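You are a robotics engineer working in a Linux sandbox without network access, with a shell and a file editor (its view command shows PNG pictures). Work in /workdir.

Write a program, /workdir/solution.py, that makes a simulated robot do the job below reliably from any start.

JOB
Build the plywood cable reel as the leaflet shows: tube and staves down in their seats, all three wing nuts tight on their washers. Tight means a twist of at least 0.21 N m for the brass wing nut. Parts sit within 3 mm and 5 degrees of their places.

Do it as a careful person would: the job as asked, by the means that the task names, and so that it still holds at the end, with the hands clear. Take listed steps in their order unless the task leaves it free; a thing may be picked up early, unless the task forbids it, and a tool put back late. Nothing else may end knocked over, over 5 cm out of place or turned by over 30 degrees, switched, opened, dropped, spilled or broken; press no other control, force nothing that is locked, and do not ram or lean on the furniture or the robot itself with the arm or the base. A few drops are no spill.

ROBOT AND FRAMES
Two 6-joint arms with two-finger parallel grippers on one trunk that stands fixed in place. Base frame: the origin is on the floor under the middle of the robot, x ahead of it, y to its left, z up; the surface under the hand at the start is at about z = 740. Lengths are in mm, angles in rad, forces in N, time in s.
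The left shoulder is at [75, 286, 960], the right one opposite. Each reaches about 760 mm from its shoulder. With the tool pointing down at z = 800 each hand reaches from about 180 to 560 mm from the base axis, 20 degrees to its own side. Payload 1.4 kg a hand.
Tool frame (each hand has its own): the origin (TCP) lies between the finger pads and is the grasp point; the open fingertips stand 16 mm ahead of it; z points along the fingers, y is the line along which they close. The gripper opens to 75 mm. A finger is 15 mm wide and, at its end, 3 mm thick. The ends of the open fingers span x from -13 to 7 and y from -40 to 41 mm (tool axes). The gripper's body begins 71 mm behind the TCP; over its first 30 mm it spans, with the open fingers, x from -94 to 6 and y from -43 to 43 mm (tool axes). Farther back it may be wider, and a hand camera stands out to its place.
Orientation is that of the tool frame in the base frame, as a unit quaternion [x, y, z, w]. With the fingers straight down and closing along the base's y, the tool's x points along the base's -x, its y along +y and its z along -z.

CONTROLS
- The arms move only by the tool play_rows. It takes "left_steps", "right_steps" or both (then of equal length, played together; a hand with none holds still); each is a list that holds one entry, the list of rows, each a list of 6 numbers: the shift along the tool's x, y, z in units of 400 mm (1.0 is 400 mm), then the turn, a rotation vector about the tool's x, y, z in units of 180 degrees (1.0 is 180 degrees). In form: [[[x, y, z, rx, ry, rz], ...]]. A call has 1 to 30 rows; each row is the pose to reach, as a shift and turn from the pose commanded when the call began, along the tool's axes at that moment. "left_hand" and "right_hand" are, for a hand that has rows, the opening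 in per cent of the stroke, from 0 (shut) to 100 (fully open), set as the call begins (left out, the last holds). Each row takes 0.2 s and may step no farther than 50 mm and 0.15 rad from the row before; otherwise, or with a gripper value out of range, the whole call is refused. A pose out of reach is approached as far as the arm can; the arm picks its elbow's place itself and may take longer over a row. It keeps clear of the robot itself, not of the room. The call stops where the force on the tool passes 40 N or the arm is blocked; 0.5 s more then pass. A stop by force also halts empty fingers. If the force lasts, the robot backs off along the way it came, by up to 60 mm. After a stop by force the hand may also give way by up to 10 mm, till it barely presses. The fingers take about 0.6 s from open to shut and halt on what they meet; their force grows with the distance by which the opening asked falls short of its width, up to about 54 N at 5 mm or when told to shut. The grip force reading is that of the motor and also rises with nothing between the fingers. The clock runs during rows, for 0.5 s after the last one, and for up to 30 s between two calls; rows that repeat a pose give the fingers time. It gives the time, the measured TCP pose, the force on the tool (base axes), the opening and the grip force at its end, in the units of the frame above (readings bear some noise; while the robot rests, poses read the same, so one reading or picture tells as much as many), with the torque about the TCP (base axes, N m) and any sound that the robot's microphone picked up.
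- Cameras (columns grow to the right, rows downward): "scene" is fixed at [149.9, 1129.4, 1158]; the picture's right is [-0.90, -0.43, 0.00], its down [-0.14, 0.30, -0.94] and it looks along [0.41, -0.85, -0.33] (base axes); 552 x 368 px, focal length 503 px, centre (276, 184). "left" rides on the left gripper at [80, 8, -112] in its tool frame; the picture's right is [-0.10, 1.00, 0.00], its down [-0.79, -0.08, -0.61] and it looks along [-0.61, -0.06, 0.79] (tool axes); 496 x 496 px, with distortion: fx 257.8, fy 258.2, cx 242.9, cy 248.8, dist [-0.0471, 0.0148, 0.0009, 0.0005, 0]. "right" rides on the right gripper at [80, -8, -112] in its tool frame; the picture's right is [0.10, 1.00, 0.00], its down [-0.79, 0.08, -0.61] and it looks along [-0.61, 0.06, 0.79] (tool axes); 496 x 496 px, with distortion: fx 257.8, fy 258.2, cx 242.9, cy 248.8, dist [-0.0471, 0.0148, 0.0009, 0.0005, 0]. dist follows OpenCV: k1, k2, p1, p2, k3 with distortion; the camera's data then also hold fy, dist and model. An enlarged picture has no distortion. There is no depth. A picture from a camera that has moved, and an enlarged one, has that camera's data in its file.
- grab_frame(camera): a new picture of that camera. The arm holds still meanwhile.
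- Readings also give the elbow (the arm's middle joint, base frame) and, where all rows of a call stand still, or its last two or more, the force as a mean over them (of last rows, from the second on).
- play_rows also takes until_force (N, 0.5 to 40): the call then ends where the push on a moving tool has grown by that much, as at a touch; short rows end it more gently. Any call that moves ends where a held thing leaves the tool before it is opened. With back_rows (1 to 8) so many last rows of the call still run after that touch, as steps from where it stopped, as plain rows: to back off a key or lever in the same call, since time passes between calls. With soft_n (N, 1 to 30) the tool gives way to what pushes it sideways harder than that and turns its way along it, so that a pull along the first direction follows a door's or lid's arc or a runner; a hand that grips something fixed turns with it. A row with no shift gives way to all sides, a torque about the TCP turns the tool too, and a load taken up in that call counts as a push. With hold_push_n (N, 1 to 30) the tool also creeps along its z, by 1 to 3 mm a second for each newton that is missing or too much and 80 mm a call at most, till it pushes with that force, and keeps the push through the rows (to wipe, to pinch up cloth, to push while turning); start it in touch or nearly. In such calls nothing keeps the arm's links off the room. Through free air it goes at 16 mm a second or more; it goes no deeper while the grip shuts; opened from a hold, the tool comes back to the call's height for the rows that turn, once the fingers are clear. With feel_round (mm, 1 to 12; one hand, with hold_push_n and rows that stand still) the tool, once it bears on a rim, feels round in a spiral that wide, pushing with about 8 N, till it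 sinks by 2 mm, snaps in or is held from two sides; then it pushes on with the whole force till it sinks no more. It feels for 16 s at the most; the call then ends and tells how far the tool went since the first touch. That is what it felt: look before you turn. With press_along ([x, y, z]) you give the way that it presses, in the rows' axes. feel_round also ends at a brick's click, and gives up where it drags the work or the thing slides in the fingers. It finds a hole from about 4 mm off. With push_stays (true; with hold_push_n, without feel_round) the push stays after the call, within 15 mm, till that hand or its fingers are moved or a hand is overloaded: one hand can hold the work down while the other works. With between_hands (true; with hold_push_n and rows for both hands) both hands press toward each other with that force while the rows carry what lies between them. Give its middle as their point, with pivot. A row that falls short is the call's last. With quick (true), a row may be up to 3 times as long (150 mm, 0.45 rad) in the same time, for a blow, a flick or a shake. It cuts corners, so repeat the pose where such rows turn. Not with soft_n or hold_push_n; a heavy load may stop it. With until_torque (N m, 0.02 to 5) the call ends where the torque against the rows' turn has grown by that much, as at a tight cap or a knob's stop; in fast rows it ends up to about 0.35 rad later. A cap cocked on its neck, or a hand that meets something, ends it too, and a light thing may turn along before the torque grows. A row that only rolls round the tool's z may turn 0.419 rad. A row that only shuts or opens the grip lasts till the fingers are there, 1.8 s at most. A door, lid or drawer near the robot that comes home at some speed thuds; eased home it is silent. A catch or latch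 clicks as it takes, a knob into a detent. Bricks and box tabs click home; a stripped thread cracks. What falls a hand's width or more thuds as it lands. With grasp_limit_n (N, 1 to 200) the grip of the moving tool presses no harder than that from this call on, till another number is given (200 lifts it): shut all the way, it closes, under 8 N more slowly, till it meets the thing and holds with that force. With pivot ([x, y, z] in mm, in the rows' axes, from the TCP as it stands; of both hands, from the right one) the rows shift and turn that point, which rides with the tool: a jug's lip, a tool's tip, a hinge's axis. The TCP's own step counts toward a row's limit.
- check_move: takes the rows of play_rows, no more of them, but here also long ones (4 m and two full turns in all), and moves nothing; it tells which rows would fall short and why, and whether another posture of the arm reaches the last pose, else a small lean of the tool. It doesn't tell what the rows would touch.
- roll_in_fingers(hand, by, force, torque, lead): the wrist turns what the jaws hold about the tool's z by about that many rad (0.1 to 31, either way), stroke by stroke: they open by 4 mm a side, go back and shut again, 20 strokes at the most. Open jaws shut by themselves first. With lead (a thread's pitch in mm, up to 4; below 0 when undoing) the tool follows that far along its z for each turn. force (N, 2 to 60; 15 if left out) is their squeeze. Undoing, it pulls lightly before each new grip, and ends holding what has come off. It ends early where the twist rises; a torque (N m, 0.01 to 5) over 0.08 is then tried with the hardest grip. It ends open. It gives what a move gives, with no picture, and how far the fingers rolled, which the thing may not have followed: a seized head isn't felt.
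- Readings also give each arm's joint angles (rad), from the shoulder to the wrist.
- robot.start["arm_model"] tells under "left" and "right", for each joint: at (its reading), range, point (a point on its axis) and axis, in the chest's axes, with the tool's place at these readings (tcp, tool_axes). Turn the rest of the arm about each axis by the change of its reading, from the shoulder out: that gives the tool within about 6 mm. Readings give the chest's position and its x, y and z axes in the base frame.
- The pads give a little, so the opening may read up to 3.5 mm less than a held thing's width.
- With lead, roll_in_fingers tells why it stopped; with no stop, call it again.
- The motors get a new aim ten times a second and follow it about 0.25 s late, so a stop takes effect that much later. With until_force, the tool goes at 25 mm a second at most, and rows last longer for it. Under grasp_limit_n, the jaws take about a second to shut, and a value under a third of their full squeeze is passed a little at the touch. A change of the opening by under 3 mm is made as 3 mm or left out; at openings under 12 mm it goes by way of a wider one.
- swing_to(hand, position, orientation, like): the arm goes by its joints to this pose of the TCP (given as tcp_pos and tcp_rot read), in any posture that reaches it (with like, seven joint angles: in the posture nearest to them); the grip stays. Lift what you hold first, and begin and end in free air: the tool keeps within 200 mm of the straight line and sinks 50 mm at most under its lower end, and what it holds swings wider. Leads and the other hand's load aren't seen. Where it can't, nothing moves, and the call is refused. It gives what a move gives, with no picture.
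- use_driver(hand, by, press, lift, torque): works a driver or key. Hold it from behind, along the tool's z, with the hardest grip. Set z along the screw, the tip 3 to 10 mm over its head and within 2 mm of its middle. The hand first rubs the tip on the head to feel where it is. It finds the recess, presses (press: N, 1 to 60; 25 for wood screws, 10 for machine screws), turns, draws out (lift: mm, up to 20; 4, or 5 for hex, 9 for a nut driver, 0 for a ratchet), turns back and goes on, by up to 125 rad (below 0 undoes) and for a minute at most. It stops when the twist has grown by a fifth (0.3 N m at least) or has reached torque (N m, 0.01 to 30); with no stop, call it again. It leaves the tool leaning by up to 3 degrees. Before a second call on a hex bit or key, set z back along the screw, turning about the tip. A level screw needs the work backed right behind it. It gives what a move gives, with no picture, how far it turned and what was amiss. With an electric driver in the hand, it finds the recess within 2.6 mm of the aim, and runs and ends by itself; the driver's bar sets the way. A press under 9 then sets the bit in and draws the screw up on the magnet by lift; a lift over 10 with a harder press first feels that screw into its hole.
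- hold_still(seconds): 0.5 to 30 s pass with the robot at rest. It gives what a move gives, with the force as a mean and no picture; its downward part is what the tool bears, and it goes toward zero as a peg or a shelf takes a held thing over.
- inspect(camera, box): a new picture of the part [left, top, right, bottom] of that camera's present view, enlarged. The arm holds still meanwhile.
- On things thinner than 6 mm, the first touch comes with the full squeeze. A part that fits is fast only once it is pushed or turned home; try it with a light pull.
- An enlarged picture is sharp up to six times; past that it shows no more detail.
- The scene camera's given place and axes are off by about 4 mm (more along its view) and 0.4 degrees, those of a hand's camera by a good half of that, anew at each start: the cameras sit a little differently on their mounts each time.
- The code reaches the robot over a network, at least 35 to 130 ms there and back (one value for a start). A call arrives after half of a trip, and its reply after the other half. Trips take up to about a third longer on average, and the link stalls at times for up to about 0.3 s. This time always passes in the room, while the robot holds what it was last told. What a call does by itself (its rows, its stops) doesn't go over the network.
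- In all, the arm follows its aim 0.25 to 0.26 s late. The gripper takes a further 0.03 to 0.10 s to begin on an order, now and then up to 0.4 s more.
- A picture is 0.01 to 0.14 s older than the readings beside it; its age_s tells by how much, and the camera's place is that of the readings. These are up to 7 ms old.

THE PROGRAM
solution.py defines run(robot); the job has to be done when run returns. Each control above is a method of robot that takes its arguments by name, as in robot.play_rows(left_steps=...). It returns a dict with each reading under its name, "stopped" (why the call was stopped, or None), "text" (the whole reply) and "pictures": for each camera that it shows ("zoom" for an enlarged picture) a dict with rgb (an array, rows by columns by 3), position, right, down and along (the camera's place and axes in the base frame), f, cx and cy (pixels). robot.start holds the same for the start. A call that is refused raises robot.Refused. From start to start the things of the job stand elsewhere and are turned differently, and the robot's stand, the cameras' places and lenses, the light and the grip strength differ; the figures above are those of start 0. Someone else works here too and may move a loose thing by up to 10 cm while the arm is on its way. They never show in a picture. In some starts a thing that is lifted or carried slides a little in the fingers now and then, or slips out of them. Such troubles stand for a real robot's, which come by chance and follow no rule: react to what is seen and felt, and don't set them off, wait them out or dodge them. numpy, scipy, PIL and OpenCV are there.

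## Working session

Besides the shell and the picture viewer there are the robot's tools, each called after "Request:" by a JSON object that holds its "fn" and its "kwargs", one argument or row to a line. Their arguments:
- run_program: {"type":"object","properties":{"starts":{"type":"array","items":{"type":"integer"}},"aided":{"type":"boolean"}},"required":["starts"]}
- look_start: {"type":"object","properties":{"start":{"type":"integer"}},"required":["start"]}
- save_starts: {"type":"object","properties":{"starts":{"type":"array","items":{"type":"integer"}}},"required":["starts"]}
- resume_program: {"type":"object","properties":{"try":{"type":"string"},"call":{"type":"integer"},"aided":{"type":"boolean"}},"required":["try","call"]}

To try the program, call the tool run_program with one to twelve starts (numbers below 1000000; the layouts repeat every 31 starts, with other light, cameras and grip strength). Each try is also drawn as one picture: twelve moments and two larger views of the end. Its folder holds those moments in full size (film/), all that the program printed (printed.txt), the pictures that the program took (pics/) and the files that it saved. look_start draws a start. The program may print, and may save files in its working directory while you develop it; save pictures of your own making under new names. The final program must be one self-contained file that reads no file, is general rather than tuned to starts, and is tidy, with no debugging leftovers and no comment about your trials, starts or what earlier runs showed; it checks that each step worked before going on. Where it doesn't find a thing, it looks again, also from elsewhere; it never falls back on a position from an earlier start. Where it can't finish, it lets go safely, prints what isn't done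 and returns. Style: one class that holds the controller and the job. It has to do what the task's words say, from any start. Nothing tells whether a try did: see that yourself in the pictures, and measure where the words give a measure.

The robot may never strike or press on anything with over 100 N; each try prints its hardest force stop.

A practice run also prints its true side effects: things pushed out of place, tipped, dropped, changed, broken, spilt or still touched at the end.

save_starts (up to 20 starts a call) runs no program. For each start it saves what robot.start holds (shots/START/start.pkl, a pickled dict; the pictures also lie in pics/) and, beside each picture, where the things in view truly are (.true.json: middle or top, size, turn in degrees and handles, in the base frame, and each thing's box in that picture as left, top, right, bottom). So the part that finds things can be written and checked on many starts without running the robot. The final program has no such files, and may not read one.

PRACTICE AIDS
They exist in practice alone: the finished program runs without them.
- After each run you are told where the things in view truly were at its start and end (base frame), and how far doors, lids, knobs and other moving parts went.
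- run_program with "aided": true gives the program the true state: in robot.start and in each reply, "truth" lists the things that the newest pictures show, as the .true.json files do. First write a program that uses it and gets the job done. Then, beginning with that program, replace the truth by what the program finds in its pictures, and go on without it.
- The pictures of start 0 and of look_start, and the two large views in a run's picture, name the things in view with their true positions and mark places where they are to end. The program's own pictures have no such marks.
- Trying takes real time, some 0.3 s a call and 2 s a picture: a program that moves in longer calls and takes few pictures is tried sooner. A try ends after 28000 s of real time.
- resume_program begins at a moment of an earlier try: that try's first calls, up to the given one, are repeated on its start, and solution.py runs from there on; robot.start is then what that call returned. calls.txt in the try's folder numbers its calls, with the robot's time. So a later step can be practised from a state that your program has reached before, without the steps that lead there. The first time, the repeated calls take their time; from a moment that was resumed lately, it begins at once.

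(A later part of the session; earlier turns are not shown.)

```bash
cd /workdir; cat src/g_plan.py
```

```text
    # ------------------------------------------------------------ planning

    def arm_balls(self, hand, true, opening):
        """Balls (x, y, z, radius) in the room that cover the arm, for each of many true joint positions."""
        base = self.nodes[hand + " base"].pose
        frames = [base @ frame for frame in arm_frames(true)]
        gripper = gripper_balls(hand, round(opening))
        places = [carry(frames[6], gripper[:, :3])] + [spot(frames[i], np.array(at))[:, None] for i, at, _ in ARM_BALLS]
        radii = np.r_[gripper[:, 3], [radius for _, _, radius in ARM_BALLS]]
        return np.dstack([np.concatenate(places, 1), np.tile(radii, (len(true), 1))])

    def gaps(self, hand, q, opening, ignore=(), held=None, both_arms=False):
        """The least gap between the arm and each obstacle (rows), for each of many joint readings (columns)."""
        true = self.true_joints(hand, q)
        tools = self.nodes[hand + " base"].pose @ arm_frames(true)[6]
        balls = self.arm_balls(hand, true, opening)
        places, radii = balls[..., :3], balls[..., 3]
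        radii = radii + 0.04 * np.clip(norm(places - spot(tools, FINGERTIP * UP)[:, None]) - 15, 0, 300)
        outer = np.r_[np.ones(balls.shape[1] - len(ARM_BALLS)), [link > 2 for link, _, _ in ARM_BALLS]] > 0
        guarded = (places[..., 2] < GUARD_HEIGHT) & (np.abs(places[..., 1]) < 260)
        guarded[:, -len(ARM_BALLS) - CAMERA_BALLS:-len(ARM_BALLS)] = False
        gaps = [(places[..., 0] - radii - np.where(guarded, GUARD_FRONT, PLATFORM_FRONT))[:, outer].min(1)]
        if held is not None:
            outline = self.things[held].shape.outline
            points = carry(tools @ self.nodes[held].pose, outline[::len(outline) // 150 + 1])
            places, radii = np.concatenate([places, points], 1), np.c_[radii, np.zeros(points.shape[:2])]
            gaps.append(points[..., 0].min(1) - PLATFORM_FRONT)
        cells, heights = map_cells(places), places[..., 2] - TABLE
        rest = np.maximum(self.off_rest[cells], heights - REST_HEIGHT * ("top" not in ignore))
        fields = [heights, rest, self.off_back[cells] + 10]
        names = [name for name in self.others(held) if not {name, self.nodes[name].parent} & {hand, *ignore}]
        bounds = np.array([np.r_[self.centre(name), self.things[name].shape.radius] for name in names]).reshape(-1, 4)
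        if both_arms:
            other, arm = OTHER[hand], self.arms[OTHER[hand]]
            balls = self.arm_balls(other, self.true_joints(other, arm.q)[None], arm.opening)[0]
            bounds = np.vstack([bounds, balls[-len(ARM_BALLS) - 1:] + [0, 0, 0, 10],
                                np.r_[spot(self.pose(other), np.array([-30, 0, -45])), 92]])
        rough = cdist(bounds[:, :3], places.reshape(-1, 3)).reshape(-1, *radii.shape) - radii
        nearest = rough.min(2) - bounds[:, 3:]
        for i, name in enumerate(names):
            if nearest[i].min() < 45:
                near, field = rough[i] < bounds[i, 3] + 45, np.full(radii.shape, 45.0)
                field[near] = self.things[name].shape.distance(carry(invert(self.pose(name)), places[near])) - radii[near]
                nearest[i] = field.min(1)
        return np.vstack([gaps, [(field - radii).min(1) for field in fields], nearest])

    def route(self, hand, goal, opening):
        """Rows of joint readings that lead through free air to the goal."""
        arm = self.arms[hand]
        ends = np.array([arm.q, goal])

        def room(q):
            return self.gaps(hand, q, opening, held=arm.held, both_arms=True).min(0)

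        def length(a, b):
            return norm((a - b) * JOINT_LEVERS)

        least = np.minimum(0.6 * room(ends), room(ends) - 1.5)

        def lack(q):
            return np.minimum(gap, (least + 0.12 * length(q[:, None], ends)).min(1)) - room(q)

        lifts = np.array([[0, -1, 0, 1, 0, 0], [0, -1, 1, 0, 0, 0], [0, -1, 0.5, 0.5, 0, 0], [0, -0.5, -0.5, 1, 0, 0]])
        detours = (np.array([0.1, 0.22, 0.4, 0.7])[:, None, None] * lifts).reshape(-1, 6)
        rises = arm_joints(shift(z=[40, 80, 130, 180])[:, None] @ arm_frames(ends)[6]).reshape(-1, 6)
        vias = usual = np.vstack([rises[np.isfinite(rises).all(1)], *(np.linspace(*ends, 4)[:, None] + detours)])
        for gap in TRANSIT_GAP * np.array([1, 0.85, 0.7, 0.5, 0.3]):
            vias = np.clip(vias, LOWEST + 0.06, HIGHEST - 0.06)
            nodes = np.vstack([ends, vias[lack(vias) <= 0]])
            costs, checked = length(nodes[:, None], nodes) + 30, set()
            while True:
                distances, before = dijkstra(costs, indices=0, return_predecessors=True)
                if np.isinf(distances[1]) or len(checked) > 300:
                    break
                chain = [1]
                while chain[0]:
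                    chain.insert(0, before[chain[0]])
                legs = [leg for leg in zip(chain, chain[1:]) if leg not in checked]
                if not legs:
                    return self.paced(nodes[chain])
                for a, b in legs:
                    checked.add((a, b))
                    steps = np.linspace(nodes[a], nodes[b], int(length(nodes[a], nodes[b]) / 14) + 4)[1:-1]
                    lacks = lack(steps)
                    if lacks.max() > 0:
                        worst, scaled = steps[lacks.argmax()] * JOINT_LEVERS, nodes * JOINT_LEVERS
                        costs[segment_distance(worst, scaled[:, None], scaled) < 4 + 1.5 * lacks.max()] = np.inf
                        costs[:, [node for node in (a, b) if node > 1]] += 15
                        break
            vias = np.vstack([usual, usual + self.rng.normal(size=usual.shape) * [0.3, 0.2, 0.2, 0.3, 0.3, 0.3]])
        raise Trouble(f"no free way for the {hand} arm")

    def lying(self, name):
        """The pose by which a loose thing is grasped; a nut counts as lying squarely on what bears it."""
        pose, shape = self.pose(name), self.things[name].shape
        if kind_of(name) != "nut":
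            return pose
        return standing(shape, pose, nearest_rest(shape, pose), self.floor_under(name, self.centre(name)))

    def approach(self, name, pose, grasp):
        """Poses of the tool on the way to a grasp of the thing at a pose."""
        tool = pose @ grasp
        back = pose[..., :3, 2] if self.things[name].kind == "top" else unit(UP - tool[..., :3, 2])
        return [shift(*(back * distance).T) @ tool for distance in (HOVER, 0.4 * HOVER, 0)]

    def entry(self, name, seat):
        """The poses through which a part goes into its seat."""
        steps = SEATINGS[self.things[name].kind].entry
        return [seat @ shift(out, 0, up) for out, up in steps]

    def path_cost(self, hand, tools, opening, ignore=()):
        """What it costs to pass through each of many series of tool poses: near obstacles or near the joints' ends."""
        q = self.solve(hand, tools)
        slack = joint_slack(q).min(1)
        costs, fine = np.full(len(tools), np.inf), slack > 0.035
        if fine.any():
            gaps = self.gaps(hand, q[fine].reshape(-1, 6), opening, ignore).reshape(-1, fine.sum(), tools.shape[1]).min(2)
            crowding = 3 * (np.clip(1 - gaps / 10, 0, 2) ** 2).sum(0)
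            costs[fine] = np.where(gaps.min(0) > -1.2, crowding + strain(q[fine]).max(1), np.inf)
        return costs

    def room_at(self, places, name):
        """How far level places are from the table's edges, the rest, the way kept for the reel and other things."""
        cells = map_cells(places)
        rooms = [self.inland[cells], self.off_rest[cells]]
        for other in self.others(name):
            if self.nodes[other].parent is None:
                outline = carry(self.pose(other), self.things[other].shape.outline)[:, :2]
                planes = ConvexHull(outline).equations
                rooms.append((places[..., :2] @ planes[:, :2].T + planes[:, 2]).max(-1))
        if self.kept is not None:
            rooms.append(segment_distance(places[..., :2], *self.kept) - SWEEP)
        return np.min(rooms, 0)

    def spots(self, name):
        """Where a thing may be set down: the poses as released, the poses it then comes to, and their costs."""
        thing = self.things[name]
        shape, yaws = thing.shape, turn("z", HEADINGS[::2] + self.rng.uniform(0, PI / 6))
        rests = shape.rests[:1]
        if thing.kind == "nut" and nearest_rest(shape, self.pose(name)) is not rests[0]:
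            rests = rests + [nearest_rest(shape, self.pose(name))]
        attitudes = np.vstack([yaws @ rest for rest in rests])
        places = np.c_[self.rng.uniform((250, -480), (580, 520), (900, 2)), np.full(900, TABLE)]
        room = self.room_at(places, name) - norm(carry(rests[0], shape.outline)[:, :2]).max()
        if shape.radius < 30:
            station = self.centre("reel")[:2] if self.kept is None else self.kept[1]
            room = np.minimum(room, norm(places[:, :2] - station) - 200)
        fees = 3 * np.clip(1 - room / 70, 0, 1) + norm(places - self.centre(name)) / 300
        chosen = []
        for i in np.argsort(fees):
            if room[i] > 14 and len(chosen) < 45 and all(norm(places[i] - places[j]) > 45 for j in chosen):
                chosen.append(i)
        gets = (shift(*places[chosen].T)[:, None] @ attitudes).reshape(-1, 4, 4)
        puts, fees = shift(z={"washer": RIB, "nut": 4}.get(thing.kind, 0)) @ gets, np.repeat(fees[chosen], len(attitudes))
        if thing.kind == "nut" and self.things["top"].seat is not None:
            places = polar(100.0, (THIRDS[:, None] + [0.6, 1.05, 1.5]).ravel())
            upright = self.pose("top") @ (shift(*places.T)[:, None] @ turn("z", HEADINGS)).reshape(-1, 4, 4)
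            for tilt in (0.0, 0.2, 0.32, 0.45):
                tilted = upright @ shift(7) @ turn("y", tilt) @ shift(-7)
                puts, gets = np.vstack([puts, tilted]), np.vstack([gets, upright])
                fees = np.r_[fees, np.full(len(upright), 8 * tilt)]
        return puts, gets, fees

    def plan(self, name, seats):
        """The first move of the cheapest chain of picks and puts that brings a thing to one of the seats.

        Without seats, any free spot will do. Gives the hand, the grasp, the pose to bring it to, and whether that ends it.
        """
        thing, holder = self.things[name], self.nodes[name].parent
        grasps, hands = list(thing.shape.grasps), list(SIDE)
        if holder in SIDE:
            pose = shift(*thing.grasp.floor * 2 * thing.grasp.up) @ invert(self.nodes[name].pose)
            grasps.append(SimpleNamespace(**{**vars(thing.grasp), "pose": pose}))
        puts, gets, fees = self.spots(name)
        staging = 0 if seats is None else len(puts)
        if seats is not None:
            puts, fees = np.vstack([puts, seats]), np.r_[fees, np.zeros(len(seats))]
        gets = np.vstack([self.lying(name)[None], gets[:staging]])
        poses, ups, floors, finals, costs = (np.array([getattr(grasp, key) for grasp in grasps])
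                                             for key in ("pose", "up", "floor", "final", "cost"))
        rough = np.array([grasp.width is None for grasp in grasps])
        get_costs, put_costs = (np.array([self.reach_cost(hand, nodes[:, None] @ poses) for hand in hands])
                                for nodes in (gets, puts))
        if thing.kind == "nut" and seats is not None:
            put_costs[:, staging:] += [self.reach_cost(hand, self.stroke(seats)[-1][:, None] @ poses) for hand in hands]
        get_costs[:, floors & (gets[:, 2, :3] @ ups.T < 0.97)] = np.inf
        put_costs[:, rough & (puts[:, 2, :3] @ ups.T < 0.99)] = np.inf
        if seats is not None:
            put_costs[:, staging:, ~finals] = np.inf
        balks = np.array([8.0 * thing.balks.count(hand) for hand in hands])[:, None, None] * (np.arange(len(puts)) >= staging)[:, None]
        np.add.at(costs, thing.failed, 4.0)
        get_checked, put_checked = np.zeros(get_costs.shape, bool), np.zeros(put_costs.shape, bool)
        if holder in SIDE:
            get_costs[:, 0], get_costs[..., -1], get_checked[:, 0] = np.inf, np.inf, True
            get_costs[hands.index(holder), 0, -1] = 0

        openings = np.array([grasp.opening for grasp in grasps])

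        def check(table, checked, totals, places, first_seat):
            """Puts the full cost in the place of the quick guess, for the moves that lie on the cheapest chains."""
            totals = np.where(checked, np.inf, totals).ravel()
            picks = np.argpartition(totals, 50)[:50]
            h, node, g = np.unravel_index(picks[np.isfinite(totals[picks])], table.shape)
            sorts = np.c_[h, openings[g], node >= first_seat]
            for side, opening, seated in np.unique(sorts, axis=0):
                batch = (sorts == [side, opening, seated]).all(1)
                table[h[batch], node[batch], g[batch]] = self.move_cost(
                    hands[int(side)], name, places[node[batch]], poses[g[batch]], opening, seated)
            checked[h, node, g] = True

        for _ in range(250):
            values = fees + np.where(np.arange(len(puts)) < staging, np.inf, 0.0)
            reached = np.r_[0, np.full(staging, np.inf)]
            for _ in range(4):
                onward = put_costs + balks + values[:, None]
                totals = get_costs + costs + onward.min(1)[:, None]
                values[:staging] = fees[:staging] + totals[:, 1:].min((0, 2)) + REGRASP_COST
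                holding = ((reached[:, None] + get_costs).min(1) + costs)[:, None]
                reached[1:] = fees[:staging] + (holding + put_costs[:, :staging]).min((0, 2)) + REGRASP_COST
            if np.isinf(totals[:, 0].min()):
                break
            chain, node = [], 0
            while not chain or chain[-1][3] < staging and len(chain) < 5:
                h, g = np.unravel_index(totals[:, node].argmin(), totals[:, node].shape)
                chain.append((h, g, node, onward[h, :, g].argmin()))
                node = chain[-1][3] + 1
            if all(get_checked[h, node, g] and put_checked[h, target, g] for h, g, node, target in chain):
                h, g, _, target = chain[0]
                self.chain = [(hands[h], g, round(totals[h, node, g], 1), puts[target][:3, 3].round()) for h, g, node, target in chain]
                return SimpleNamespace(hand=hands[h], grasp=grasps[g], index=g, place=puts[target], last=target >= staging,
                                       result=gets[target + 1] if target < staging else puts[target], cost=totals[h, 0, g])
            check(get_costs, get_checked, reached[:, None] + totals, gets, np.inf)
            check(put_costs, put_checked, holding + onward, puts, np.inf if seats is None else staging)
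        return None

    def next_move(self, name, seats):
        """Plans a thing's next move. Both ends of a tube or stave are alike, so one that lies may be taken by either."""
        thing, node = self.things[name], self.nodes[name]
        moves = [(self.plan(name, seats), node.pose)]
        if thing.kind in ("tube", "stave") and node.parent is None and abs(node.pose[2, 2]) < 0.7:
            node.pose = node.pose @ shift(z=thing.shape.high[2]) @ turn("x", PI)
            moves.append((self.plan(name, seats), node.pose))
        move, pose = min(moves, key=lambda pair: pair[0].cost if pair[0] else np.inf)
        if len(moves) > 1:
            self.anchor(name, None, pose, self.room_spread(name, pose, 2, 1.5, 0.03, 0.03))
        if move is None:
            thing.lost = node.parent not in SIDE
            raise Trouble(f"no way to move the {name}")
        return move

    def reach_cost(self, hand, tools):
        """A quick guess of what it costs to hold the tool at each of many poses."""
        true = arm_joints(invert(self.nodes[hand + " base"].pose) @ tools)
        q = true - self.arms[hand].errors[0]
        return np.where(joint_slack(q) > 0.02, strain(q), np.inf)

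    def move_cost(self, hand, name, pose, grasps, opening, seated):
        """What it costs to come to a thing at a pose, or to its seat, with each of some grasps and to leave it again."""
        entry = self.entry(name, pose) if seated else [pose]
        tools = np.stack([step @ grasps for step in entry[:-1]] + self.approach(name, entry[-1], grasps), 1)
        costs = self.path_cost(hand, tools, opening, [name]) + self.own_cost(name, grasps, opening)
        if seated:
            costs += (np.maximum(norm((pose - self.nodes[hand + " base"].pose)[:, :2, 3]) - 480, 0) / 40) ** 2
        if seated and self.things[name].kind in ("tube", "stave"):
            costs += 40 * np.maximum(np.arccos(-tools[:, -1, 2, 2].clip(-1, 1)) - 0.5, 0) ** 2
        if self.things[name].kind == "washer":
            costs += self.path_cost(hand, tools[:, -1:], 22, [name])
        if seated and self.things[name].kind == "nut":
            costs += self.path_cost(hand, np.stack([step @ grasps for step in self.stroke(pose)], 1), opening, [name])
        return costs

    def own_cost(self, name, grasps, opening):
        """Infinite where the open gripper would touch the thing that it is to grasp."""
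        balls = gripper_balls("left", round(opening))
        gaps = self.things[name].shape.distance(carry(grasps, balls[:, :3])) - balls[:, 3]
        return np.where(gaps.min(1) > -1.2, 0.0, np.inf)

    def stroke(self, seat):
        """The poses of a nut during its first half turn onto the thread."""
        return [seat @ shift(z=8) @ turn("z", -angle) for angle in np.linspace(0, PI, 6)]
```

```bash
cd /workdir; cat src/h_handle.py src/i_nuts.py
```

```text
    # ------------------------------------------------------------ handling

    def touch_down(self, hand, goal, allowed, via=()):
        """Lowers the tool onto a pose at which it, or what it holds, meets a surface."""
        self.glide(hand, [*via, self.poised(hand, goal)])
        self.settle(hand, goal, allowed, tries=5)
        self.lower(hand, (self.pose(hand) - goal)[2, 3] + 7)

    def withdraw(self, hand):
        """Leaves a tight place by the way that led into it."""
        arm = self.arms[hand]
        way, arm.way_out = arm.way_out, []
        if way and joint_slack(self.solve(hand, np.array(way))).min() > -0.02:
            self.glide(hand, way, free=False)
        elif way:
            self.lower(hand, min(-5, (self.pose(hand) - way[-1])[2, 3]))

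    def grasp(self, hand, name, grasp):
        """Shuts the jaws on a thing. Gives False, without touching it, where it turns out to lie otherwise than planned."""
        arm, thing, planned = self.arms[hand], self.things[name], self.lying(name)
        self.travel(hand, self.approach(name, planned, grasp.pose)[0], grasp.opening)
        if self.look(hand, [name])[name] is False:
            thing.lost = True
            raise Trouble(f"the {name} is not where it was")
        change = untwist(invert(planned @ grasp.pose) @ self.lying(name) @ grasp.pose)
        if norm(change[:3]) > 12 or norm(change[3:]) > 0.2:
            return False
        hover, near, goal = self.approach(name, self.lying(name), grasp.pose)
        arm.way_out, arm.clear = [near, hover], grasp.opening
        if thing.kind == "top":
            self.glide(hand, [near])
            self.look(hand, [name])
            near, goal = self.approach(name, self.pose(name), grasp.pose)[1:]
            self.glide(hand, [goal], step=4)
            self.settle(hand, goal, (1.5, 1.5, 0.04, 0.04), FINGERTIP * UP)
        elif grasp.floor:
            self.touch_down(hand, goal, (1.2, None, 0.02, 0.04), [near])
        else:
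            self.glide(hand, [near, goal])
            self.settle(hand, goal, (1.5, 4, 0.03, 0.04), tries=4)
        if thing.kind != "top" and self.look(hand, [name])[name] is False and grasp.width is not None:
            print(f"the {name} can't be made out between the jaws")
        self.set_jaws(hand, grasp.shut, NUT_GRIP if thing.kind == "nut" else FULL_GRIP)
        thing.grasp, thing.hand, thing.taken_at = grasp, hand, self.pose(hand)
        if not self.holds(hand, grasp):
            self.set_jaws(hand, grasp.opening)
            raise Trouble(f"the jaws missed the {name}")
        return True

    def holds(self, hand, grasp):
        opening = self.arms[hand].opening
        return opening > 1.5 if grasp.width is None else -5 < opening - grasp.width < 5

    def pick(self, move, name):
        hand, grasp, thing = move.hand, move.grasp, self.things[name]
        thing.failed.append(move.index)
        if self.grasp(hand, name, grasp):
            self.reparent(name, hand)
            self.arms[hand].held = name
            self.loosen(name, self.finger_spread(name, 1.5 if thing.kind == "top" else 0.5, 1.2, 0.025, 0.04))
            self.withdraw(hand)
            self.check_hold(hand)
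        thing.failed.pop()

    def check_hold(self, hand):
        """Makes sure that the hand still has its thing, and sees how it sits in the fingers."""
        name = self.arms[hand].held
        grasp = self.things[name].grasp
        if not self.holds(hand, grasp):
            raise Trouble(f"the {name} has left the fingers")
        if grasp.width is not None and self.look(hand, [name])[name] is False:
            self.loosen(name, 6 * self.slack(name))
            if self.look(hand, [name])[name] is False:
                print(f"the {name} doesn't look right in the fingers")

    def let_go(self, hand, parent=None):
        """Opens the jaws on a thing that is borne by something else now, and withdraws."""
        arm = self.arms[hand]
        name, grasp = arm.held, invert(self.nodes[arm.held].pose)
        self.reparent(name, parent)
        arm.held = None
        arm.way_out = self.approach(name, self.pose(name), grasp)[1::-1]
        self.release(hand, self.things[name].grasp.opening)
        self.withdraw(hand)

    def put(self, move, name):
        """Sets the held thing down on a free spot."""
        hand, thing = move.hand, self.things[name]
        self.travel(hand, self.approach(name, move.place, invert(self.nodes[name].pose))[0])
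        self.check_hold(hand)
        hover, near, goal = self.approach(name, move.place, invert(self.nodes[name].pose))
        self.arms[hand].way_out = [near, hover]
        self.touch_down(hand, goal, (3, None, 0.025, 0.06), [near])
        result = shift(*(self.pose(name) - move.place)[:2, 3]) @ move.result
        self.let_go(hand)
        self.anchor(name, None, result, self.room_spread(name, result, 2, 0.7, 0.01, 2 / thing.shape.radius))
        thing.lost = thing.grasp.width is None

    def put_back(self, hand):
        """Returns the held thing to where it was picked up."""
        arm = self.arms[hand]
        thing = self.things[arm.held]
        hover, near, goal = (shift(z=height) @ thing.taken_at for height in (HOVER, 0.4 * HOVER, 0))
        self.travel(hand, hover)
        arm.way_out = [near, hover]
        self.touch_down(hand, goal, (3, None, 0.05, 0.1), [near])
        self.let_go(hand)
        thing.lost = True

    def search(self, near):
        """Pictures a place from more and more sides, and then the whole table. Yields the pictures and how far they reach."""
        offsets = {hand: near[:2] - self.nodes[hand + " base"].pose[:2, 3] for hand in SIDE if not self.arms[hand].held}
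        hands = sorted(offsets, key=lambda hand: norm(offsets[hand]))
        views = [self.shoot(hand) for hand in SIDE if hand not in hands]
        for hand, side in [(hands[0], 0.2), (hands[0], -0.2), (hands[-1], 0.0)]:
            distance, heading = norm(offsets[hand]), np.arctan2(offsets[hand][1], offsets[hand][0]) + side
            radius = np.clip(distance - 110, 240, 440)
            tool = pointing(polar(radius, heading, 25), heading, (radius - 240) / 450, 2 * side)
            self.travel(hand, self.nodes[hand + " base"].pose @ tool, 75)
            views.append(self.shoot(hand))
            if side <= 0:
                yield views, 140
        for hand in SIDE:
            self.park(hand)
        yield views + self.survey_pictures(), np.inf

    def locate(self, name, hidden=()):
        """Searches for a thing that is not where it was. Some other things may be left out of account."""
        near = self.centre(name)
        self.things[name].lost = True
        for views, reach in self.search(near):
            for other in hidden:
                self.things[other].lost = True
            found = self.find(views, name, self.stances(name, True), near[:2], reach, 0.65 if reach < np.inf else 0.55)
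            for other in hidden:
                self.things[other].lost = False
            if found:
                return
        raise Trouble(f"the {name} is nowhere to be seen")

    def locate_reel(self):
        """Searches for the reel by the flange that shows, and keeps all that is mounted on it in place."""
        shape, before, cover = self.shapes["reel"], self.pose("reel"), self.pose(self.cover())
        self.register("flange", cover, np.ones(6))
        try:
            self.locate("flange", [name for name in self.others(None) if self.rides(name, "reel")])
        finally:
            del self.things["flange"]
        poses = self.pose("flange") @ turn("z", THIRDS) @ invert(cover) @ before
        pose = standing(shape, poses[(poses[:, :2, 0] @ before[:2, 0]).argmax()], shape.rests[0], TABLE)
        self.anchor("reel", None, pose, self.room_spread("reel", pose, 2, 0.5, 0.002, 0.02))
        self.things["reel"].lost = False
        self.stationed = norm((pose - before)[:2, 3]) < 20

    def rides(self, name, carrier):
        return name == carrier or name in self.nodes and self.rides(self.nodes[name].parent, carrier)

    def recover(self):
        """After trouble: notes what has left the fingers, and gets the hands out of tight places."""
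        for hand, arm in self.arms.items():
            if arm.held and not self.holds(hand, self.things[arm.held].grasp):
                name, arm.held = arm.held, None
                self.reparent(name, None)
                self.things[name].lost = True
            try:
                if arm.way_out and not arm.held:
                    self.release(hand, arm.clear)
                self.withdraw(hand)
            except Trouble as trouble:
                print(trouble)

    def bring(self, name, to_seat=True):
        """Brings a part to its seat, or just out of the reel's way, by as many picks and puts as that takes."""
        thing, troubles, balks = self.things[name], 0, 0
        for _ in range(30):
            try:
                if balks > 1 and self.nodes[name].parent in SIDE:
                    balks = 0
                    self.put_back(thing.hand)
                if to_seat and not self.stationed and self.nodes[name].parent not in SIDE:
                    self.station_reel()
                if thing.lost:
                    self.locate(name)
                if thing.checked:
                    return
                if thing.seat is not None:
                    (self.tighten if thing.kind == "nut" else self.check_seat)(thing.hand, name)
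                    continue
                move = self.next_move(name, self.seats(name) if to_seat else None)
                if self.nodes[name].parent != move.hand:
                    self.pick(move, name)
                elif move.last and to_seat:
                    self.mount(move, name)
                else:
                    self.put(move, name)
                    if move.last and not thing.lost:
                        return
            except Trouble as trouble:
                print(trouble)
                troubles += 1
                self.recover()
                if self.nodes[name].parent in SIDE:
                    thing.balks.append(thing.hand)
                    balks += 1
                if troubles > 8:
                    break
        raise Trouble(f"the {name} could not be brought to its place")

    # ------------------------------------------------------------ mounting

    def cover(self):
        """The flange that shows from above."""
        return "reel" if self.things["top"].seat is None else "top"

    def sight(self, hand, name, guide, seat, whole=False, aside=False):
        """Observes the held part together with what it is to go onto; aside, from the scene camera too."""
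        shape = self.things[name].shape
        foot = shape.outline[shape.outline[:, 2] < shape.low[2] + 25]
        points = np.vstack([carry(self.pose(name), foot), carry(self.pose(guide) @ seat, foot)])
        if whole:
            points = np.vstack([points, carry(self.pose("reel"), self.shapes["reel"].outline)])
        names = [other for other in self.others(name) if self.nodes[other].parent == "reel"
                 and (whole or self.things[other].kind in ("rod", "hub", "top"))]
        names = [self.cover()] + [other for other in names if other != self.cover()] + [name]
        seen = self.look(hand, names, points)
        if seen[name] is False:
            self.check_hold(hand)
        if aside and seen[self.cover()] is not False:
            self.look("scene", names, points)
        return seen

    def aim(self, hand, name, guide, seat, miss):
        """Poises the held part over the point where it meets its guide. Gives the point of the tool that it leads with."""
        seating, shape = SEATINGS[self.things[name].kind], self.things[name].shape
        level, tilt, yaw = seating.aim
        for count in range(3):
            self.sight(hand, name, guide, seat, aside=count < 2)
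            goal = self.pose(guide) @ seat @ shift(*miss[:2], seating.guide) @ turn("z", miss[2]) @ invert(self.nodes[name].pose)
            focus = spot(self.nodes[name].pose, np.r_[shape.centre[:2], shape.low[2]])
            loose = 1 + 0.25 * count
            if not self.settle(hand, goal, (level * loose, None, tilt * loose, yaw * loose), focus, 5):
                break
        return focus

    def height_over(self, name, guide, seat):
        shape = self.things[name].shape
        return (spot(self.pose(name), shape.centre) - spot(self.pose(guide) @ seat, shape.centre))[2]

    def mount(self, move, name):
        """Puts the held part into its seat and lets go of it; a nut is started on its thread."""
        hand, thing, arm = move.hand, self.things[name], self.arms[move.hand]
        seating, guide = SEATINGS[thing.kind], "reel"
        if thing.kind in ("washer", "nut"):
            guide = min((f"rod {k}" for k in range(3)), key=lambda rod: norm((self.pose(rod) - move.place)[:2, 3]))
        seat = invert(self.pose(guide)) @ move.place

        def entry():
            return [pose @ invert(self.nodes[name].pose) for pose in self.entry(name, self.pose(guide) @ seat)]

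        self.travel(hand, entry()[0])
        self.check_hold(hand)
        if self.sight(hand, name, guide, seat, whole=True)[self.cover()] is False:
            self.locate_reel()
            raise Trouble("the reel was not where it had been")
        arm.way_out = entry()[1::-1]
        meeting = self.pose(guide) @ seat @ shift(z=seating.guide) @ invert(self.nodes[name].pose)
        self.glide(hand, [entry()[1], self.poised(hand, meeting)])
        for attempt in range(8):
            focus = self.aim(hand, name, guide, seat, self.rng.normal(size=3) * [0.7, 0.7, 0.008] * (attempt > 1))
            self.lower(hand, self.height_over(name, guide, seat) - seating.guide + (6 if thing.kind == "nut" else 11), focus)
            sunk = seating.guide - self.height_over(name, guide, seat)
            if sunk < 4.5 and thing.kind != "nut":
                self.loosen(name, self.finger_spread(name, 0.3, 0.1, 0.01, 0.02))
                self.sight(hand, name, guide, seat, aside=True)
                self.note_step(name, "touched", sunk)
                sunk = seating.guide - self.height_over(name, guide, seat)
            self.note_step(name, "lowered", sunk)
            if sunk > 2.5 if thing.kind != "nut" else sunk > 1 and self.start_thread(hand, name, guide, focus):
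                break
            self.lower(hand, -POISE - max(0, sunk), focus)
        else:
            raise Trouble(f"the {name} doesn't go in")
        if thing.kind != "nut":
            self.glide(hand, [entry()[-1]], step=3, free=False, press=3 + 9.81 * thing.shape.mass, focus=focus)
            self.note_step(name, "pressed", self.height_over(name, guide, seat))
        thing.seat = invert(self.pose("reel")) @ self.pose(guide) @ seat
        if thing.kind == "nut":
            self.reparent(name, guide)
            arm.held = None
        else:
            self.let_go(hand, "reel")

    def check_seat(self, hand, name):
        """Looks whether a part is down in its seat; if not, it counts as loose again."""
        thing = self.things[name]
        self.anchor(name, "reel", thing.seat, self.room_spread(name, thing.seat, 0.8, 1.5, 0.012, 0.012))
        doubt = self.room_spread(name, self.pose(name), 3, 4, 0.05, 0.04)
        frame = "reel" if name == "top" else self.cover()
        seen = False
        for points in (carry(self.pose(frame), self.things[frame].shape.outline), None):
            view = self.shoot(hand, self.surroundings(name) if points is None else points)
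            for other in self.others(name):
                if other == frame or self.things[other].kind in ("rod", "hub") and self.nodes[other].parent == "reel":
                    self.observe(view, other, self.slack(other))
            seen = self.observe(view, name, doubt) or seen
        moves = carry(self.nodes[name].pose, thing.shape.outline) - carry(thing.seat, thing.shape.outline)
        self.note_step(name, "seated", seen, untwist(invert(thing.seat) @ self.nodes[name].pose) * [1, 1, 1, 57, 57, 57], moves[:, 2].max())
        if not seen or moves[:, 2].max() > 2.5 or norm(moves.mean(0)) > 2.8:
            self.reparent(name, None)
            thing.seat, thing.lost = None, not seen
            raise Trouble(f"the {name} is not down in its seat")
        thing.checked = True

    def note_step(self, *what):
        pass

    # ------------------------------------------------------------ wing nuts

    def swing(self, hand, rod, height, angles, grasp):
        """The joint readings at which the tool holds a nut on a rod, at a height over the rod's tip and at some angles."""
        return self.solve(hand, self.pose(rod) @ shift(z=height) @ turn("z", angles) @ grasp)

    def nut_state(self, name, rod):
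        """The height of a nut over a rod's tip, and its angle."""
        pose = invert(self.pose(rod)) @ self.pose(name)
        return pose[2, 3], np.arctan2(pose[1, 0], pose[0, 0])

    def start_thread(self, hand, name, rod, focus):
        """Turns the held nut on the rod's tip with a light push. Gives whether it has sunk onto the thread."""
        grasp, (height, start) = invert(self.nodes[name].pose), self.nut_state(name, rod)
        path = self.swing(hand, rod, height, start - np.linspace(0, PI, 13), grasp)
        for _ in range(2):
            self.play({hand: path}, free=False, press=4, focus=focus)
            self.look(hand, ["hub", name], carry(self.pose(rod), polar(35, HEADINGS)))
            self.note_step(name, "started", self.nut_state(name, rod)[0])
            if self.nut_state(name, rod)[0] < -3.8:
                return True
            self.play({hand: path[::-1]}, free=False, press=4, focus=focus)
        return False

    def stroke_range(self, hand, rod, grasp):
        """The angles between which the hand can turn a nut on a rod."""
        angles = np.arange(0, 4 * PI, 0.03)
        runs = ndimage.label(joint_slack(self.swing(hand, rod, -8, angles, grasp)) > 0.04)[0]
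        angles = angles[runs == np.bincount(runs, minlength=2)[1:].argmax() + 1]
        if len(angles) < 80:
            raise Trouble(f"the hand can't turn a nut on the {rod}")
        return max(angles[0], (angles[0] + angles[-1] - PI) / 2), angles[-1]

    def watch_nut(self, hand, name, turned):
        """Sees where a nut has got to after it was turned by some angle."""
        rod = self.nodes[name].parent
        height, angle = self.nut_state(name, rod)
        pose = shift(z=max(NUT_HOME, height - turned * PITCH / (2 * PI))) @ turn("z", angle - turned)
        self.anchor(name, rod, pose, [0.15, 0.15, 0.4, 0.006, 0.006, 0.25])
        near = [other for other in self.others(name) if self.things[other].kind == "washer"]
        return self.look(hand, ["top", "hub", *near, name], carry(self.pose(rod), polar(45, HEADINGS)))[name]

    def wrist_twist(self, hand):
        """The torque with which the wrist turns what it holds clockwise, less the wrist's own friction."""
        arm = self.arms[hand]
        lag, friction = (STIFFNESS[5] * (command - arm.q)[5] for command in (arm.command, self.lead(hand, arm.q, 1.0)))
        return (lag + arm.torque[2]) / 2 - friction

    def tighten(self, hand, name, twist_so_far=0.0):
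        """Runs a nut down its rod by half turns, then in short steps until the twist is well above what is asked."""
        arm, thing, rod = self.arms[hand], self.things[name], self.nodes[name].parent
        grasp = shift(z=2.5) @ thing.shape.grasps[0].pose
        low, high = self.stroke_range(hand, rod, grasp)
        height, angle = self.nut_state(name, rod)
        tool = invert(self.pose(rod)) @ self.pose(hand) @ invert(grasp)
        now, turned, unseen = high + wrap(np.arctan2(tool[1, 0], tool[0, 0]) - high + PI / 2) - PI / 2, 0.0, 0

        def swing_to(goal, **options):
            angles = np.linspace(now, goal, int(abs(goal - now) / 0.4) + 2)
            self.play({hand: self.swing(hand, rod, height, angles[1:], grasp)}, **options)
            tool = self.pose(rod) @ shift(z=height) @ turn("z", goal) @ grasp
            arm.way_out, arm.clear = [shift(z=25) @ tool, shift(z=HOVER) @ tool], WING_CLEARANCE
            return goal

        def square(angle):
            return min(high, high + 0.7 - (high + 0.7 - angle) % PI)

        if norm(tool[:3, 3]) > 25:
            now = square(angle)
            tool = self.pose(rod) @ shift(z=height) @ turn("z", now) @ grasp
            self.travel(hand, shift(z=HOVER) @ tool, WING_CLEARANCE)
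            self.watch_nut(hand, name, 0.0)
            self.glide(hand, [self.pose(rod) @ shift(z=height + 25) @ turn("z", now) @ grasp])
        for _ in range(26):
            self.set_jaws(hand, WING_CLEARANCE)
            now = swing_to(square(angle - turned), quick=True)
            unseen = 0 if self.watch_nut(hand, name, turned) else unseen + 1
            if unseen > 1:
                thing.seat, thing.lost = None, True
                raise Trouble(f"the {name} is not on its rod")
            height, angle = self.nut_state(name, rod)
            if abs(square(angle) - now) > 0.25:
                now = swing_to(square(angle), quick=True)
            self.set_jaws(hand, 0, NUT_GRIP)
            start, twists = now, [twist_so_far]
            if height > NUT_HOME + 1.6 * PITCH:
                now = swing_to(low, free=False, quick=True, press=3.0 * (height > -5.5))
            while now > low + 0.01 and twists[-1] < TIGHT:
                now = swing_to(max(low, now - np.clip((TIGHT + 0.06 - twists[-1]) / NUT_STIFFNESS, 0.15, 0.8)), free=False)
                twists.append(self.wrist_twist(hand))
            turned, twist_so_far = start - now, twists[-1]
            self.note_step(name, "stroke", height, angle, turned, twists[1:])
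            if twists[-1] >= TIGHT:
                self.release(hand, WING_CLEARANCE)
                self.withdraw(hand)
                self.watch_nut(hand, name, turned)
                if self.nut_state(name, rod)[0] > NUT_HOME + 1.2:
                    raise Trouble(f"the {name} binds above its washer")
                thing.checked = True
                return
        raise Trouble(f"the {name} doesn't come tight")
```

```bash
cd /workdir; cat src/j_job.py src/z_dev.py; cat build.sh dev/t_all2.py
```

```text
    # ------------------------------------------------------------ the job

    def survey_pictures(self):
        """Pictures of the whole table, from the empty hands high above it and from the scene camera."""
        views, hands = [], [hand for hand in SIDE if not self.arms[hand].held]
        for stations in zip(*(SURVEY_STATIONS[hand] for hand in hands)):
            paths = {}
            for hand, (heading, radius, height, lean, roll) in zip(hands, stations):
                goal = arm_joints(pointing(polar(radius, heading, height - 960), heading, lean, roll))
                paths[hand] = self.paced(np.array([self.arms[hand].q, goal]), 30, 15)
            self.play(paths, opening=75)
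            views += [self.shoot(hand) for hand in hands]
        return views + [self.shoot("scene")]

    def stances(self, name, fallen):
        """The ways in which a thing may lie: its rest, the height of its floor, and how loose its tilt is."""
        kind = kind_of(name)
        rests, deck = self.shapes[kind].rests, TABLE + PLY
        if fallen and self.things["top"].seat is not None:
            deck = self.pose("top")[2, 3]
        if kind == "flange":
            return [(rests[0], deck - PLY, 0.004)]
        if kind == "top":
            floors = [TABLE + REST_HEIGHT] + fallen * [TABLE + 5, deck + 125, deck + ROD_TOP - 8]
            return [(rests[0], floor, 0.12) for floor in floors]
        if kind in ("washer", "nut"):
            floors = [TABLE + 2, TABLE + 10] + ([deck + 1] if deck > TABLE + PLY else [])
            usual = [(rest, floor, 0.04) for floor in floors for rest in rests] + [(rests[0], TABLE + 3, 0.3)]
            return [(rests[0], TABLE + BOARD + RIB, 0.01)] * (kind == "washer") + usual
        if kind == "reel" or not fallen:
            return [(rests[0], TABLE, 0.002 if kind == "reel" else 0.004)]
        return [(rest, floor, tilt) for floor, tilt in ((TABLE, 0.004), (TABLE + 8, 0.12), (deck + 6, 0.12)) for rest in rests]

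    def survey(self):
        """Finds the parts and maps the table. What stays hidden is searched for again when it is needed."""
        views = self.survey_pictures()
        for name in PARTS:
            if not self.find(views, name, self.stances(name, False)):
                self.register(name, shift(450, 0, TABLE), np.ones(6))
                self.things[name].lost = True
            if name == "washer 2":
                self.place_board()
        self.map_table(views)
        for k, place in enumerate(ROD_PLACES):
            self.register(f"rod {k}", shift(*place + ROD_TOP * UP), [0.2, 0.2, 0.4, 0.002, 0.002, 0.001], "reel")

    def seats(self, name):
        """The poses in the room at which a part may be mounted."""
        kind = kind_of(name)
        yaws = {"stave": np.zeros(1), "top": THIRDS, "hub": THIRDS}.get(kind, HEADINGS)
        places = [EYE]
        if kind == "stave":
            places = turn("z", THIRDS + PI / 3)
        elif kind in ("washer", "nut"):
            places = [shift(*self.nodes[f"rod {k}"].pose[:2, 3]) for k in range(3)]
        taken = [thing.seat for thing in self.things.values() if thing.kind == kind and thing.seat is not None]
        seats = np.array([shift(z=SEATINGS[kind].height) @ place @ turn("z", yaw) for place in places for yaw in yaws])
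        centre = self.shapes[kind].centre
        return self.pose("reel") @ seats[[all(norm(spot(seat, centre) - spot(other, centre)) > 20 for other in taken)
                                          for seat in seats]]

    def choose_station(self):
        """The nearest free place for the reel at which the left hand can turn a nut on each rod, and what is in the way."""
        here, base = self.centre("reel")[:2], self.nodes["left base"].pose[:2, 3]
        places = np.vstack([here, np.stack(np.meshgrid(np.arange(280, 560, 8.0), np.arange(-60, 460, 8.0)), -1).reshape(-1, 2)])
        drags, radii = norm(places - here), norm(places - base)
        sweeps = np.where(drags > 0, SWEEP - 20 + np.minimum(drags / 6, 20), 0)
        farthest = norm(places[:, None] - here + carry(self.pose("reel"), ROD_PLACES)[:, :2] - base).max(1)
        costs = drags / 60 + (np.maximum(farthest - FARTHEST_ROD, 0) / 9) ** 2 + (np.maximum(330 - radii, 0) / 20) ** 2
        costs += 2 * (drags > 0) + (np.maximum(140 - self.inland[map_cells(places)], 0) / 15) ** 2 * (drags > 0)
        costs += np.where(self.off_rest[map_cells(places)] < sweeps, 1000, 0)
        blockers = {}
        for name in self.others("reel"):
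            if self.nodes[name].parent is None:
                outline = carry(self.pose(name), self.things[name].shape.outline)[:, None, :2]
                overlap = sweeps - segment_distance(outline, here, places).min(0)
                if kind_of(name) in ("board", "washer", "top"):
                    costs += (np.maximum(overlap, 0) / 3) ** 2
                else:
                    blockers[name] = overlap > 0
                    costs += 4 * blockers[name]
        best = costs.argmin()
        return places[best], [name for name, blocks in blockers.items() if blocks[best]]

    def drag_reel(self, place):
        """Pulls the reel over the table by one of its rods."""
        bare = all(thing.seat is None for thing in self.things.values())
        grasps = [grasp for grasp in self.shapes["reel"].grasps if grasp.final == bare]
        poses = np.array([grasp.pose for grasp in grasps])
        start, way = self.pose("reel"), np.r_[place - self.centre("reel")[:2], 0]
        leading = unit((start @ poses - start)[:, :2, 3]) @ unit(way[:2])
        costs = {hand: 4 * (1 - leading) + sum(self.move_cost(hand, "reel", shift(*share * way) @ start, poses, grasps[0].opening, False)
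                                               for share in (0, 0.5, 1.1)) for hand in SIDE}
        hand = min(SIDE, key=lambda hand: costs[hand].min())
        if np.isinf(costs[hand].min()):
            raise Trouble("no way to pull the reel")
        grasp = grasps[costs[hand].argmin()]
        if self.grasp(hand, "reel", grasp):
            before = self.pose(hand)
            try:
                self.glide(hand, [shift(*way + 6 * unit(way)) @ before], step=5, free=False, press=1.5)
            finally:
                pose = shift(*(self.pose(hand) - before)[:2, 3]) @ self.pose("reel")
                self.anchor("reel", None, pose, self.room_spread("reel", pose, 3 + norm(way) / 20, 0.5, 0.002, norm(way) / 600))
                self.arms[hand].way_out = self.approach("reel", self.pose(hand), EYE)[1::-1]
            self.release(hand, grasp.opening)
            self.withdraw(hand)
            if not self.look(hand, [self.cover()])[self.cover()]:
                self.locate_reel()

    def station_reel(self):
        """Brings the bottom flange to where the left hand can work all three rods from above."""
        for _ in range(5):
            try:
                if self.things["reel"].lost:
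                    self.locate_reel()
                place, blockers = self.choose_station()
                if norm(place - self.centre("reel")[:2]) < 14:
                    break
                self.kept = self.centre("reel")[:2], place
                for name in blockers:
                    self.bring(name, to_seat=False)
                self.drag_reel(place)
            except Trouble as trouble:
                print(trouble)
                self.recover()
            finally:
                self.kept = None
        self.stationed = True

    def shaded(self, name):
        """Whether neither hand could get at a thing once the top flange is on."""
        self.register("top shadow", shift(z=SEATINGS["top"].height), np.full(6, 1e-3), "reel")
        pose, gone = self.lying(name), PARTS[1:]
        grasps = [grasp for grasp in self.things[name].shape.grasps if pose[2, :3] @ grasp.up > 0.97]
        tools = np.stack(self.approach(name, pose, np.array([grasp.pose for grasp in grasps])), 1)
        cost = min(self.path_cost(hand, tools, grasps[-1].opening, gone).min() for hand in SIDE)
        del self.things["top shadow"]
        return cost > 9

    def clear_shade(self):
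        """Moves the nuts that the finished reel would put out of reach."""
        for name in self.others(None):
            if kind_of(name) == "nut" and self.shaded(name):
                try:
                    self.bring(name, to_seat=False)
                except Trouble as trouble:
                    print(trouble)

    def do_step(self, kind):
        """Mounts all parts of a kind, the nearest first. One that gives trouble is tried again after the others."""
        names = sorted((name for name in PARTS if kind_of(name) == kind), key=lambda name: self.centre(name)[0])
        for last_round in (False, True):
            for name in names:
                if not self.things[name].checked:
                    try:
                        self.bring(name)
                    except Trouble as trouble:
                        if last_round or any(arm.held for arm in self.arms.values()):
                            raise
                        print(trouble)

    def finish(self):
        """Sets down what is still in a hand and takes both hands clear."""
        for hand, arm in self.arms.items():
            try:
                self.recover()
                if arm.held:
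                    self.put_back(hand)
                self.park(hand)
            except Trouble as trouble:
                print(trouble)

    def build(self):
        try:
            for hand in SIDE:
                self.resync(hand)
            self.survey()
            self.station_reel()
            self.clear_shade()
            for kind in SEATINGS:
                self.do_step(kind)
        except Trouble as trouble:
            print(trouble)
        self.finish()
        undone = [name for name in PARTS[1:] if name not in self.things or not self.things[name].checked]
        print("not done: " + ", ".join(undone) if undone else "the reel is built and its nuts are tight")


def run(robot):
    ReelBuilder(robot).build()


# ================================================================ development harness (not part of the final program)
import os, pickle, time, json, traceback
np.set_printoptions(precision=2, suppress=True, linewidth=220)
cv2.setNumThreads(1)


_print = print
def print(*a, **k):
    open('steps.txt', 'a').write('!! ' + ' '.join(map(str, a)) + '\n')
    print.count = getattr(print, 'count', 0) + 1
    if print.count < 8 or str(a[0]).startswith(('not done', 'the reel is')): _print(' '.join(map(str, a))[:100])


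class Recorder:
    def __init__(self, robot):
        self.real, self.start, self.Refused = robot, robot.start, robot.Refused
        self.log, self.n, self.t, self.truth, self.shots, self.last = [], 0, 0.0, None, 0, robot.start

    def __getattr__(self, name):
        def call(**k):
            self.n += 1
            r = getattr(self.real, name)(**k)
            e = dict(r)
            e['pictures'] = {c: {a: b for a, b in p.items() if a != 'rgb'} for c, p in r.get('pictures', {}).items()}
            self.shots += len(e['pictures'])
            self.log.append((name, k, e))
            self.t = r.get('t', self.t)
            self.truth = r.get('truth', self.truth)
            if 'left_tcp_pos' in r: self.last = r
            if r.get('stopped'): print('   STOP', self.n, r['stopped'])
            if name == 'play_rows':
                extra = [l for l in r['text'].split('\n') if not l.startswith(('left_', 'right_', 'chest', 't:', 'stops so far')) and 'allow a turn' not in l and l.strip() and l != r.get('stopped')]
                if extra: print('   TEXT', self.n, ' | '.join(extra)[:260])
            return r
        return call


class Dev(ReelBuilder):
    def __init__(self, robot):
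        super().__init__(robot)
        self.fits = []

    def say(self, *a):
        open('steps.txt', 'a').write(' '.join(map(str, ['[%d %.0fs]' % (self.robot.n, self.robot.t), *a])) + '\n')

    def recover(self):
        self.say('RECOVER'); super().recover()

    def shoot(self, camera, points=None):
        view = super().shoot(camera, points)
        view.n, view.shot = self.robot.n, self.robot.shots
        return view

    def note_fit(self, view, name, fit):
        self.fits.append(dict(n=view.n, shot=view.shot, name=name, camera=view.camera, quality=fit.quality, surprise=fit.surprise, pose=fit.pose, cam=view.pose,
                              px=project(view, carry(fit.pose, fit.edges[:, 0])).astype(np.float32), good=fit.good, info=getattr(fit, 'information', None),
                              joints=view.joints, load={h: self.load(h) for h in SIDE}))

    def note_find(self, name, best):
        self.finds = getattr(self, 'finds', []) + [(name, round(best.quality, 2))]

    def note_settle(self, hand, count, error):
        self.errors = getattr(self, 'errors', []) + [(self.robot.n, count, error.copy())]

    def read(self, reply):
        super().read(reply)
        self.robot.log[-1][2]['state'] = {h: (a.command.copy(), a.q.copy(), a.way.copy(), self.load(h)) for h, a in self.arms.items()}

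    def note_step(self, *what):
        self.say(*[np.round(w, 2) if not isinstance(w, (str, bool, type(None))) else w for w in what])

    def plan(self, name, seats):
        t0 = time.process_time(); m = super().plan(name, seats)
        if m: self.say('plan', name, ' '.join('%s%d/%.0f' % (c[0][0], c[1], c[2]) for c in self.chain))
        return m

    def settle(self, hand, goal, allowed, focus=np.zeros(3), tries=7):
        n = super().settle(hand, goal, allowed, focus, tries)
        self.settles = getattr(self, 'settles', []) + [(self.robot.n, n)]
        return n

    def bring(self, name, to_seat=True):
        try:
            super().bring(name, to_seat)
        finally:
            self.snapshot(); self.say('END', name, 'done' if self.things[name].checked else ''); self.dump()

    def survey(self):
        super().survey(); self.snapshot(); self.say('survey', ' '.join('%s:%.2f' % f for f in self.finds if f[1] < 0.7))

    def station_reel(self):
        super().station_reel(); self.snapshot(); self.say('stationed', self.centre('reel').round())

    def dump(self):
        start = {k: v for k, v in self.robot.start.items()}
        pickle.dump(dict(n0=getattr(self, 'n0', 0), start=start, log=self.robot.log, fits=self.fits, settles=getattr(self, 'settles', []), errors=getattr(self, 'errors', [])), open('log.pkl', 'wb'))

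    def snapshot(self, tag=''):
        state = {k: v for k, v in self.__dict__.items() if k not in ('robot', 'shapes', 'fits', 'things', 'errors')}
        state['things'] = {n: SimpleNamespace(**{k: v for k, v in vars(t).items() if k != 'shape'}) for n, t in self.things.items()}
        state['lenses'] = {c: SimpleNamespace(f=v.f, centre=v.centre, size=v.size) for c, v in self.lenses.items()}
        pickle.dump(state, open('snap_%04d.pkl' % self.robot.n, 'wb'))
        if tag: self.say('SNAP', tag)

    @classmethod
    def restore(cls, robot, path):
        self = cls.__new__(cls)
        self.__dict__.update(pickle.load(open(path, 'rb')))
        self.robot, self.fits = robot, []
        self.shapes = {kind: make() for kind, make in KINDS.items()}
        for t in self.things.values():
            t.shape = self.shapes[t.kind]
            for k, v in dict(hand='left', checked=t.seat is not None, failed=[], balks=[]).items(): vars(t).setdefault(k, v)
        vars(self).setdefault('stationed', True)
        robot.n = self.n0 = int(path[-8:-4])
        return self


#!/bin/bash
# build.sh [test file]  -> dev solution.py ; build.sh final -> clean solution.py
cd /workdir
if [ "$1" = final ]; then cat src/[a-y]_*.py > solution.py; else cat src/[a-y]_*.py src/z_dev.py $1 > solution.py; fi
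python3 -c "import ast;ast.parse(open('solution.py').read())" && wc -l solution.py
class Again(Dev):
    def finish(self):
        for name in PARTS[-3:]:
            if self.things[name].checked:
                try:
                    self.say('AGAIN', name, np.round(self.nut_state(name, self.nodes[name].parent), 2))
                    self.tighten(self.things[name].hand, name, TIGHT - 0.01)
                    self.say('AFTER', name, np.round(self.nut_state(name, self.nodes[name].parent), 2))
                except Trouble as e:
                    print(e); self.recover()
        super().finish()


def run(robot):
    b = Again(Recorder(robot))
    try:
        b.build()
    except Exception:
        traceback.print_exc(limit=-4)
    finally:
        b.dump()
```

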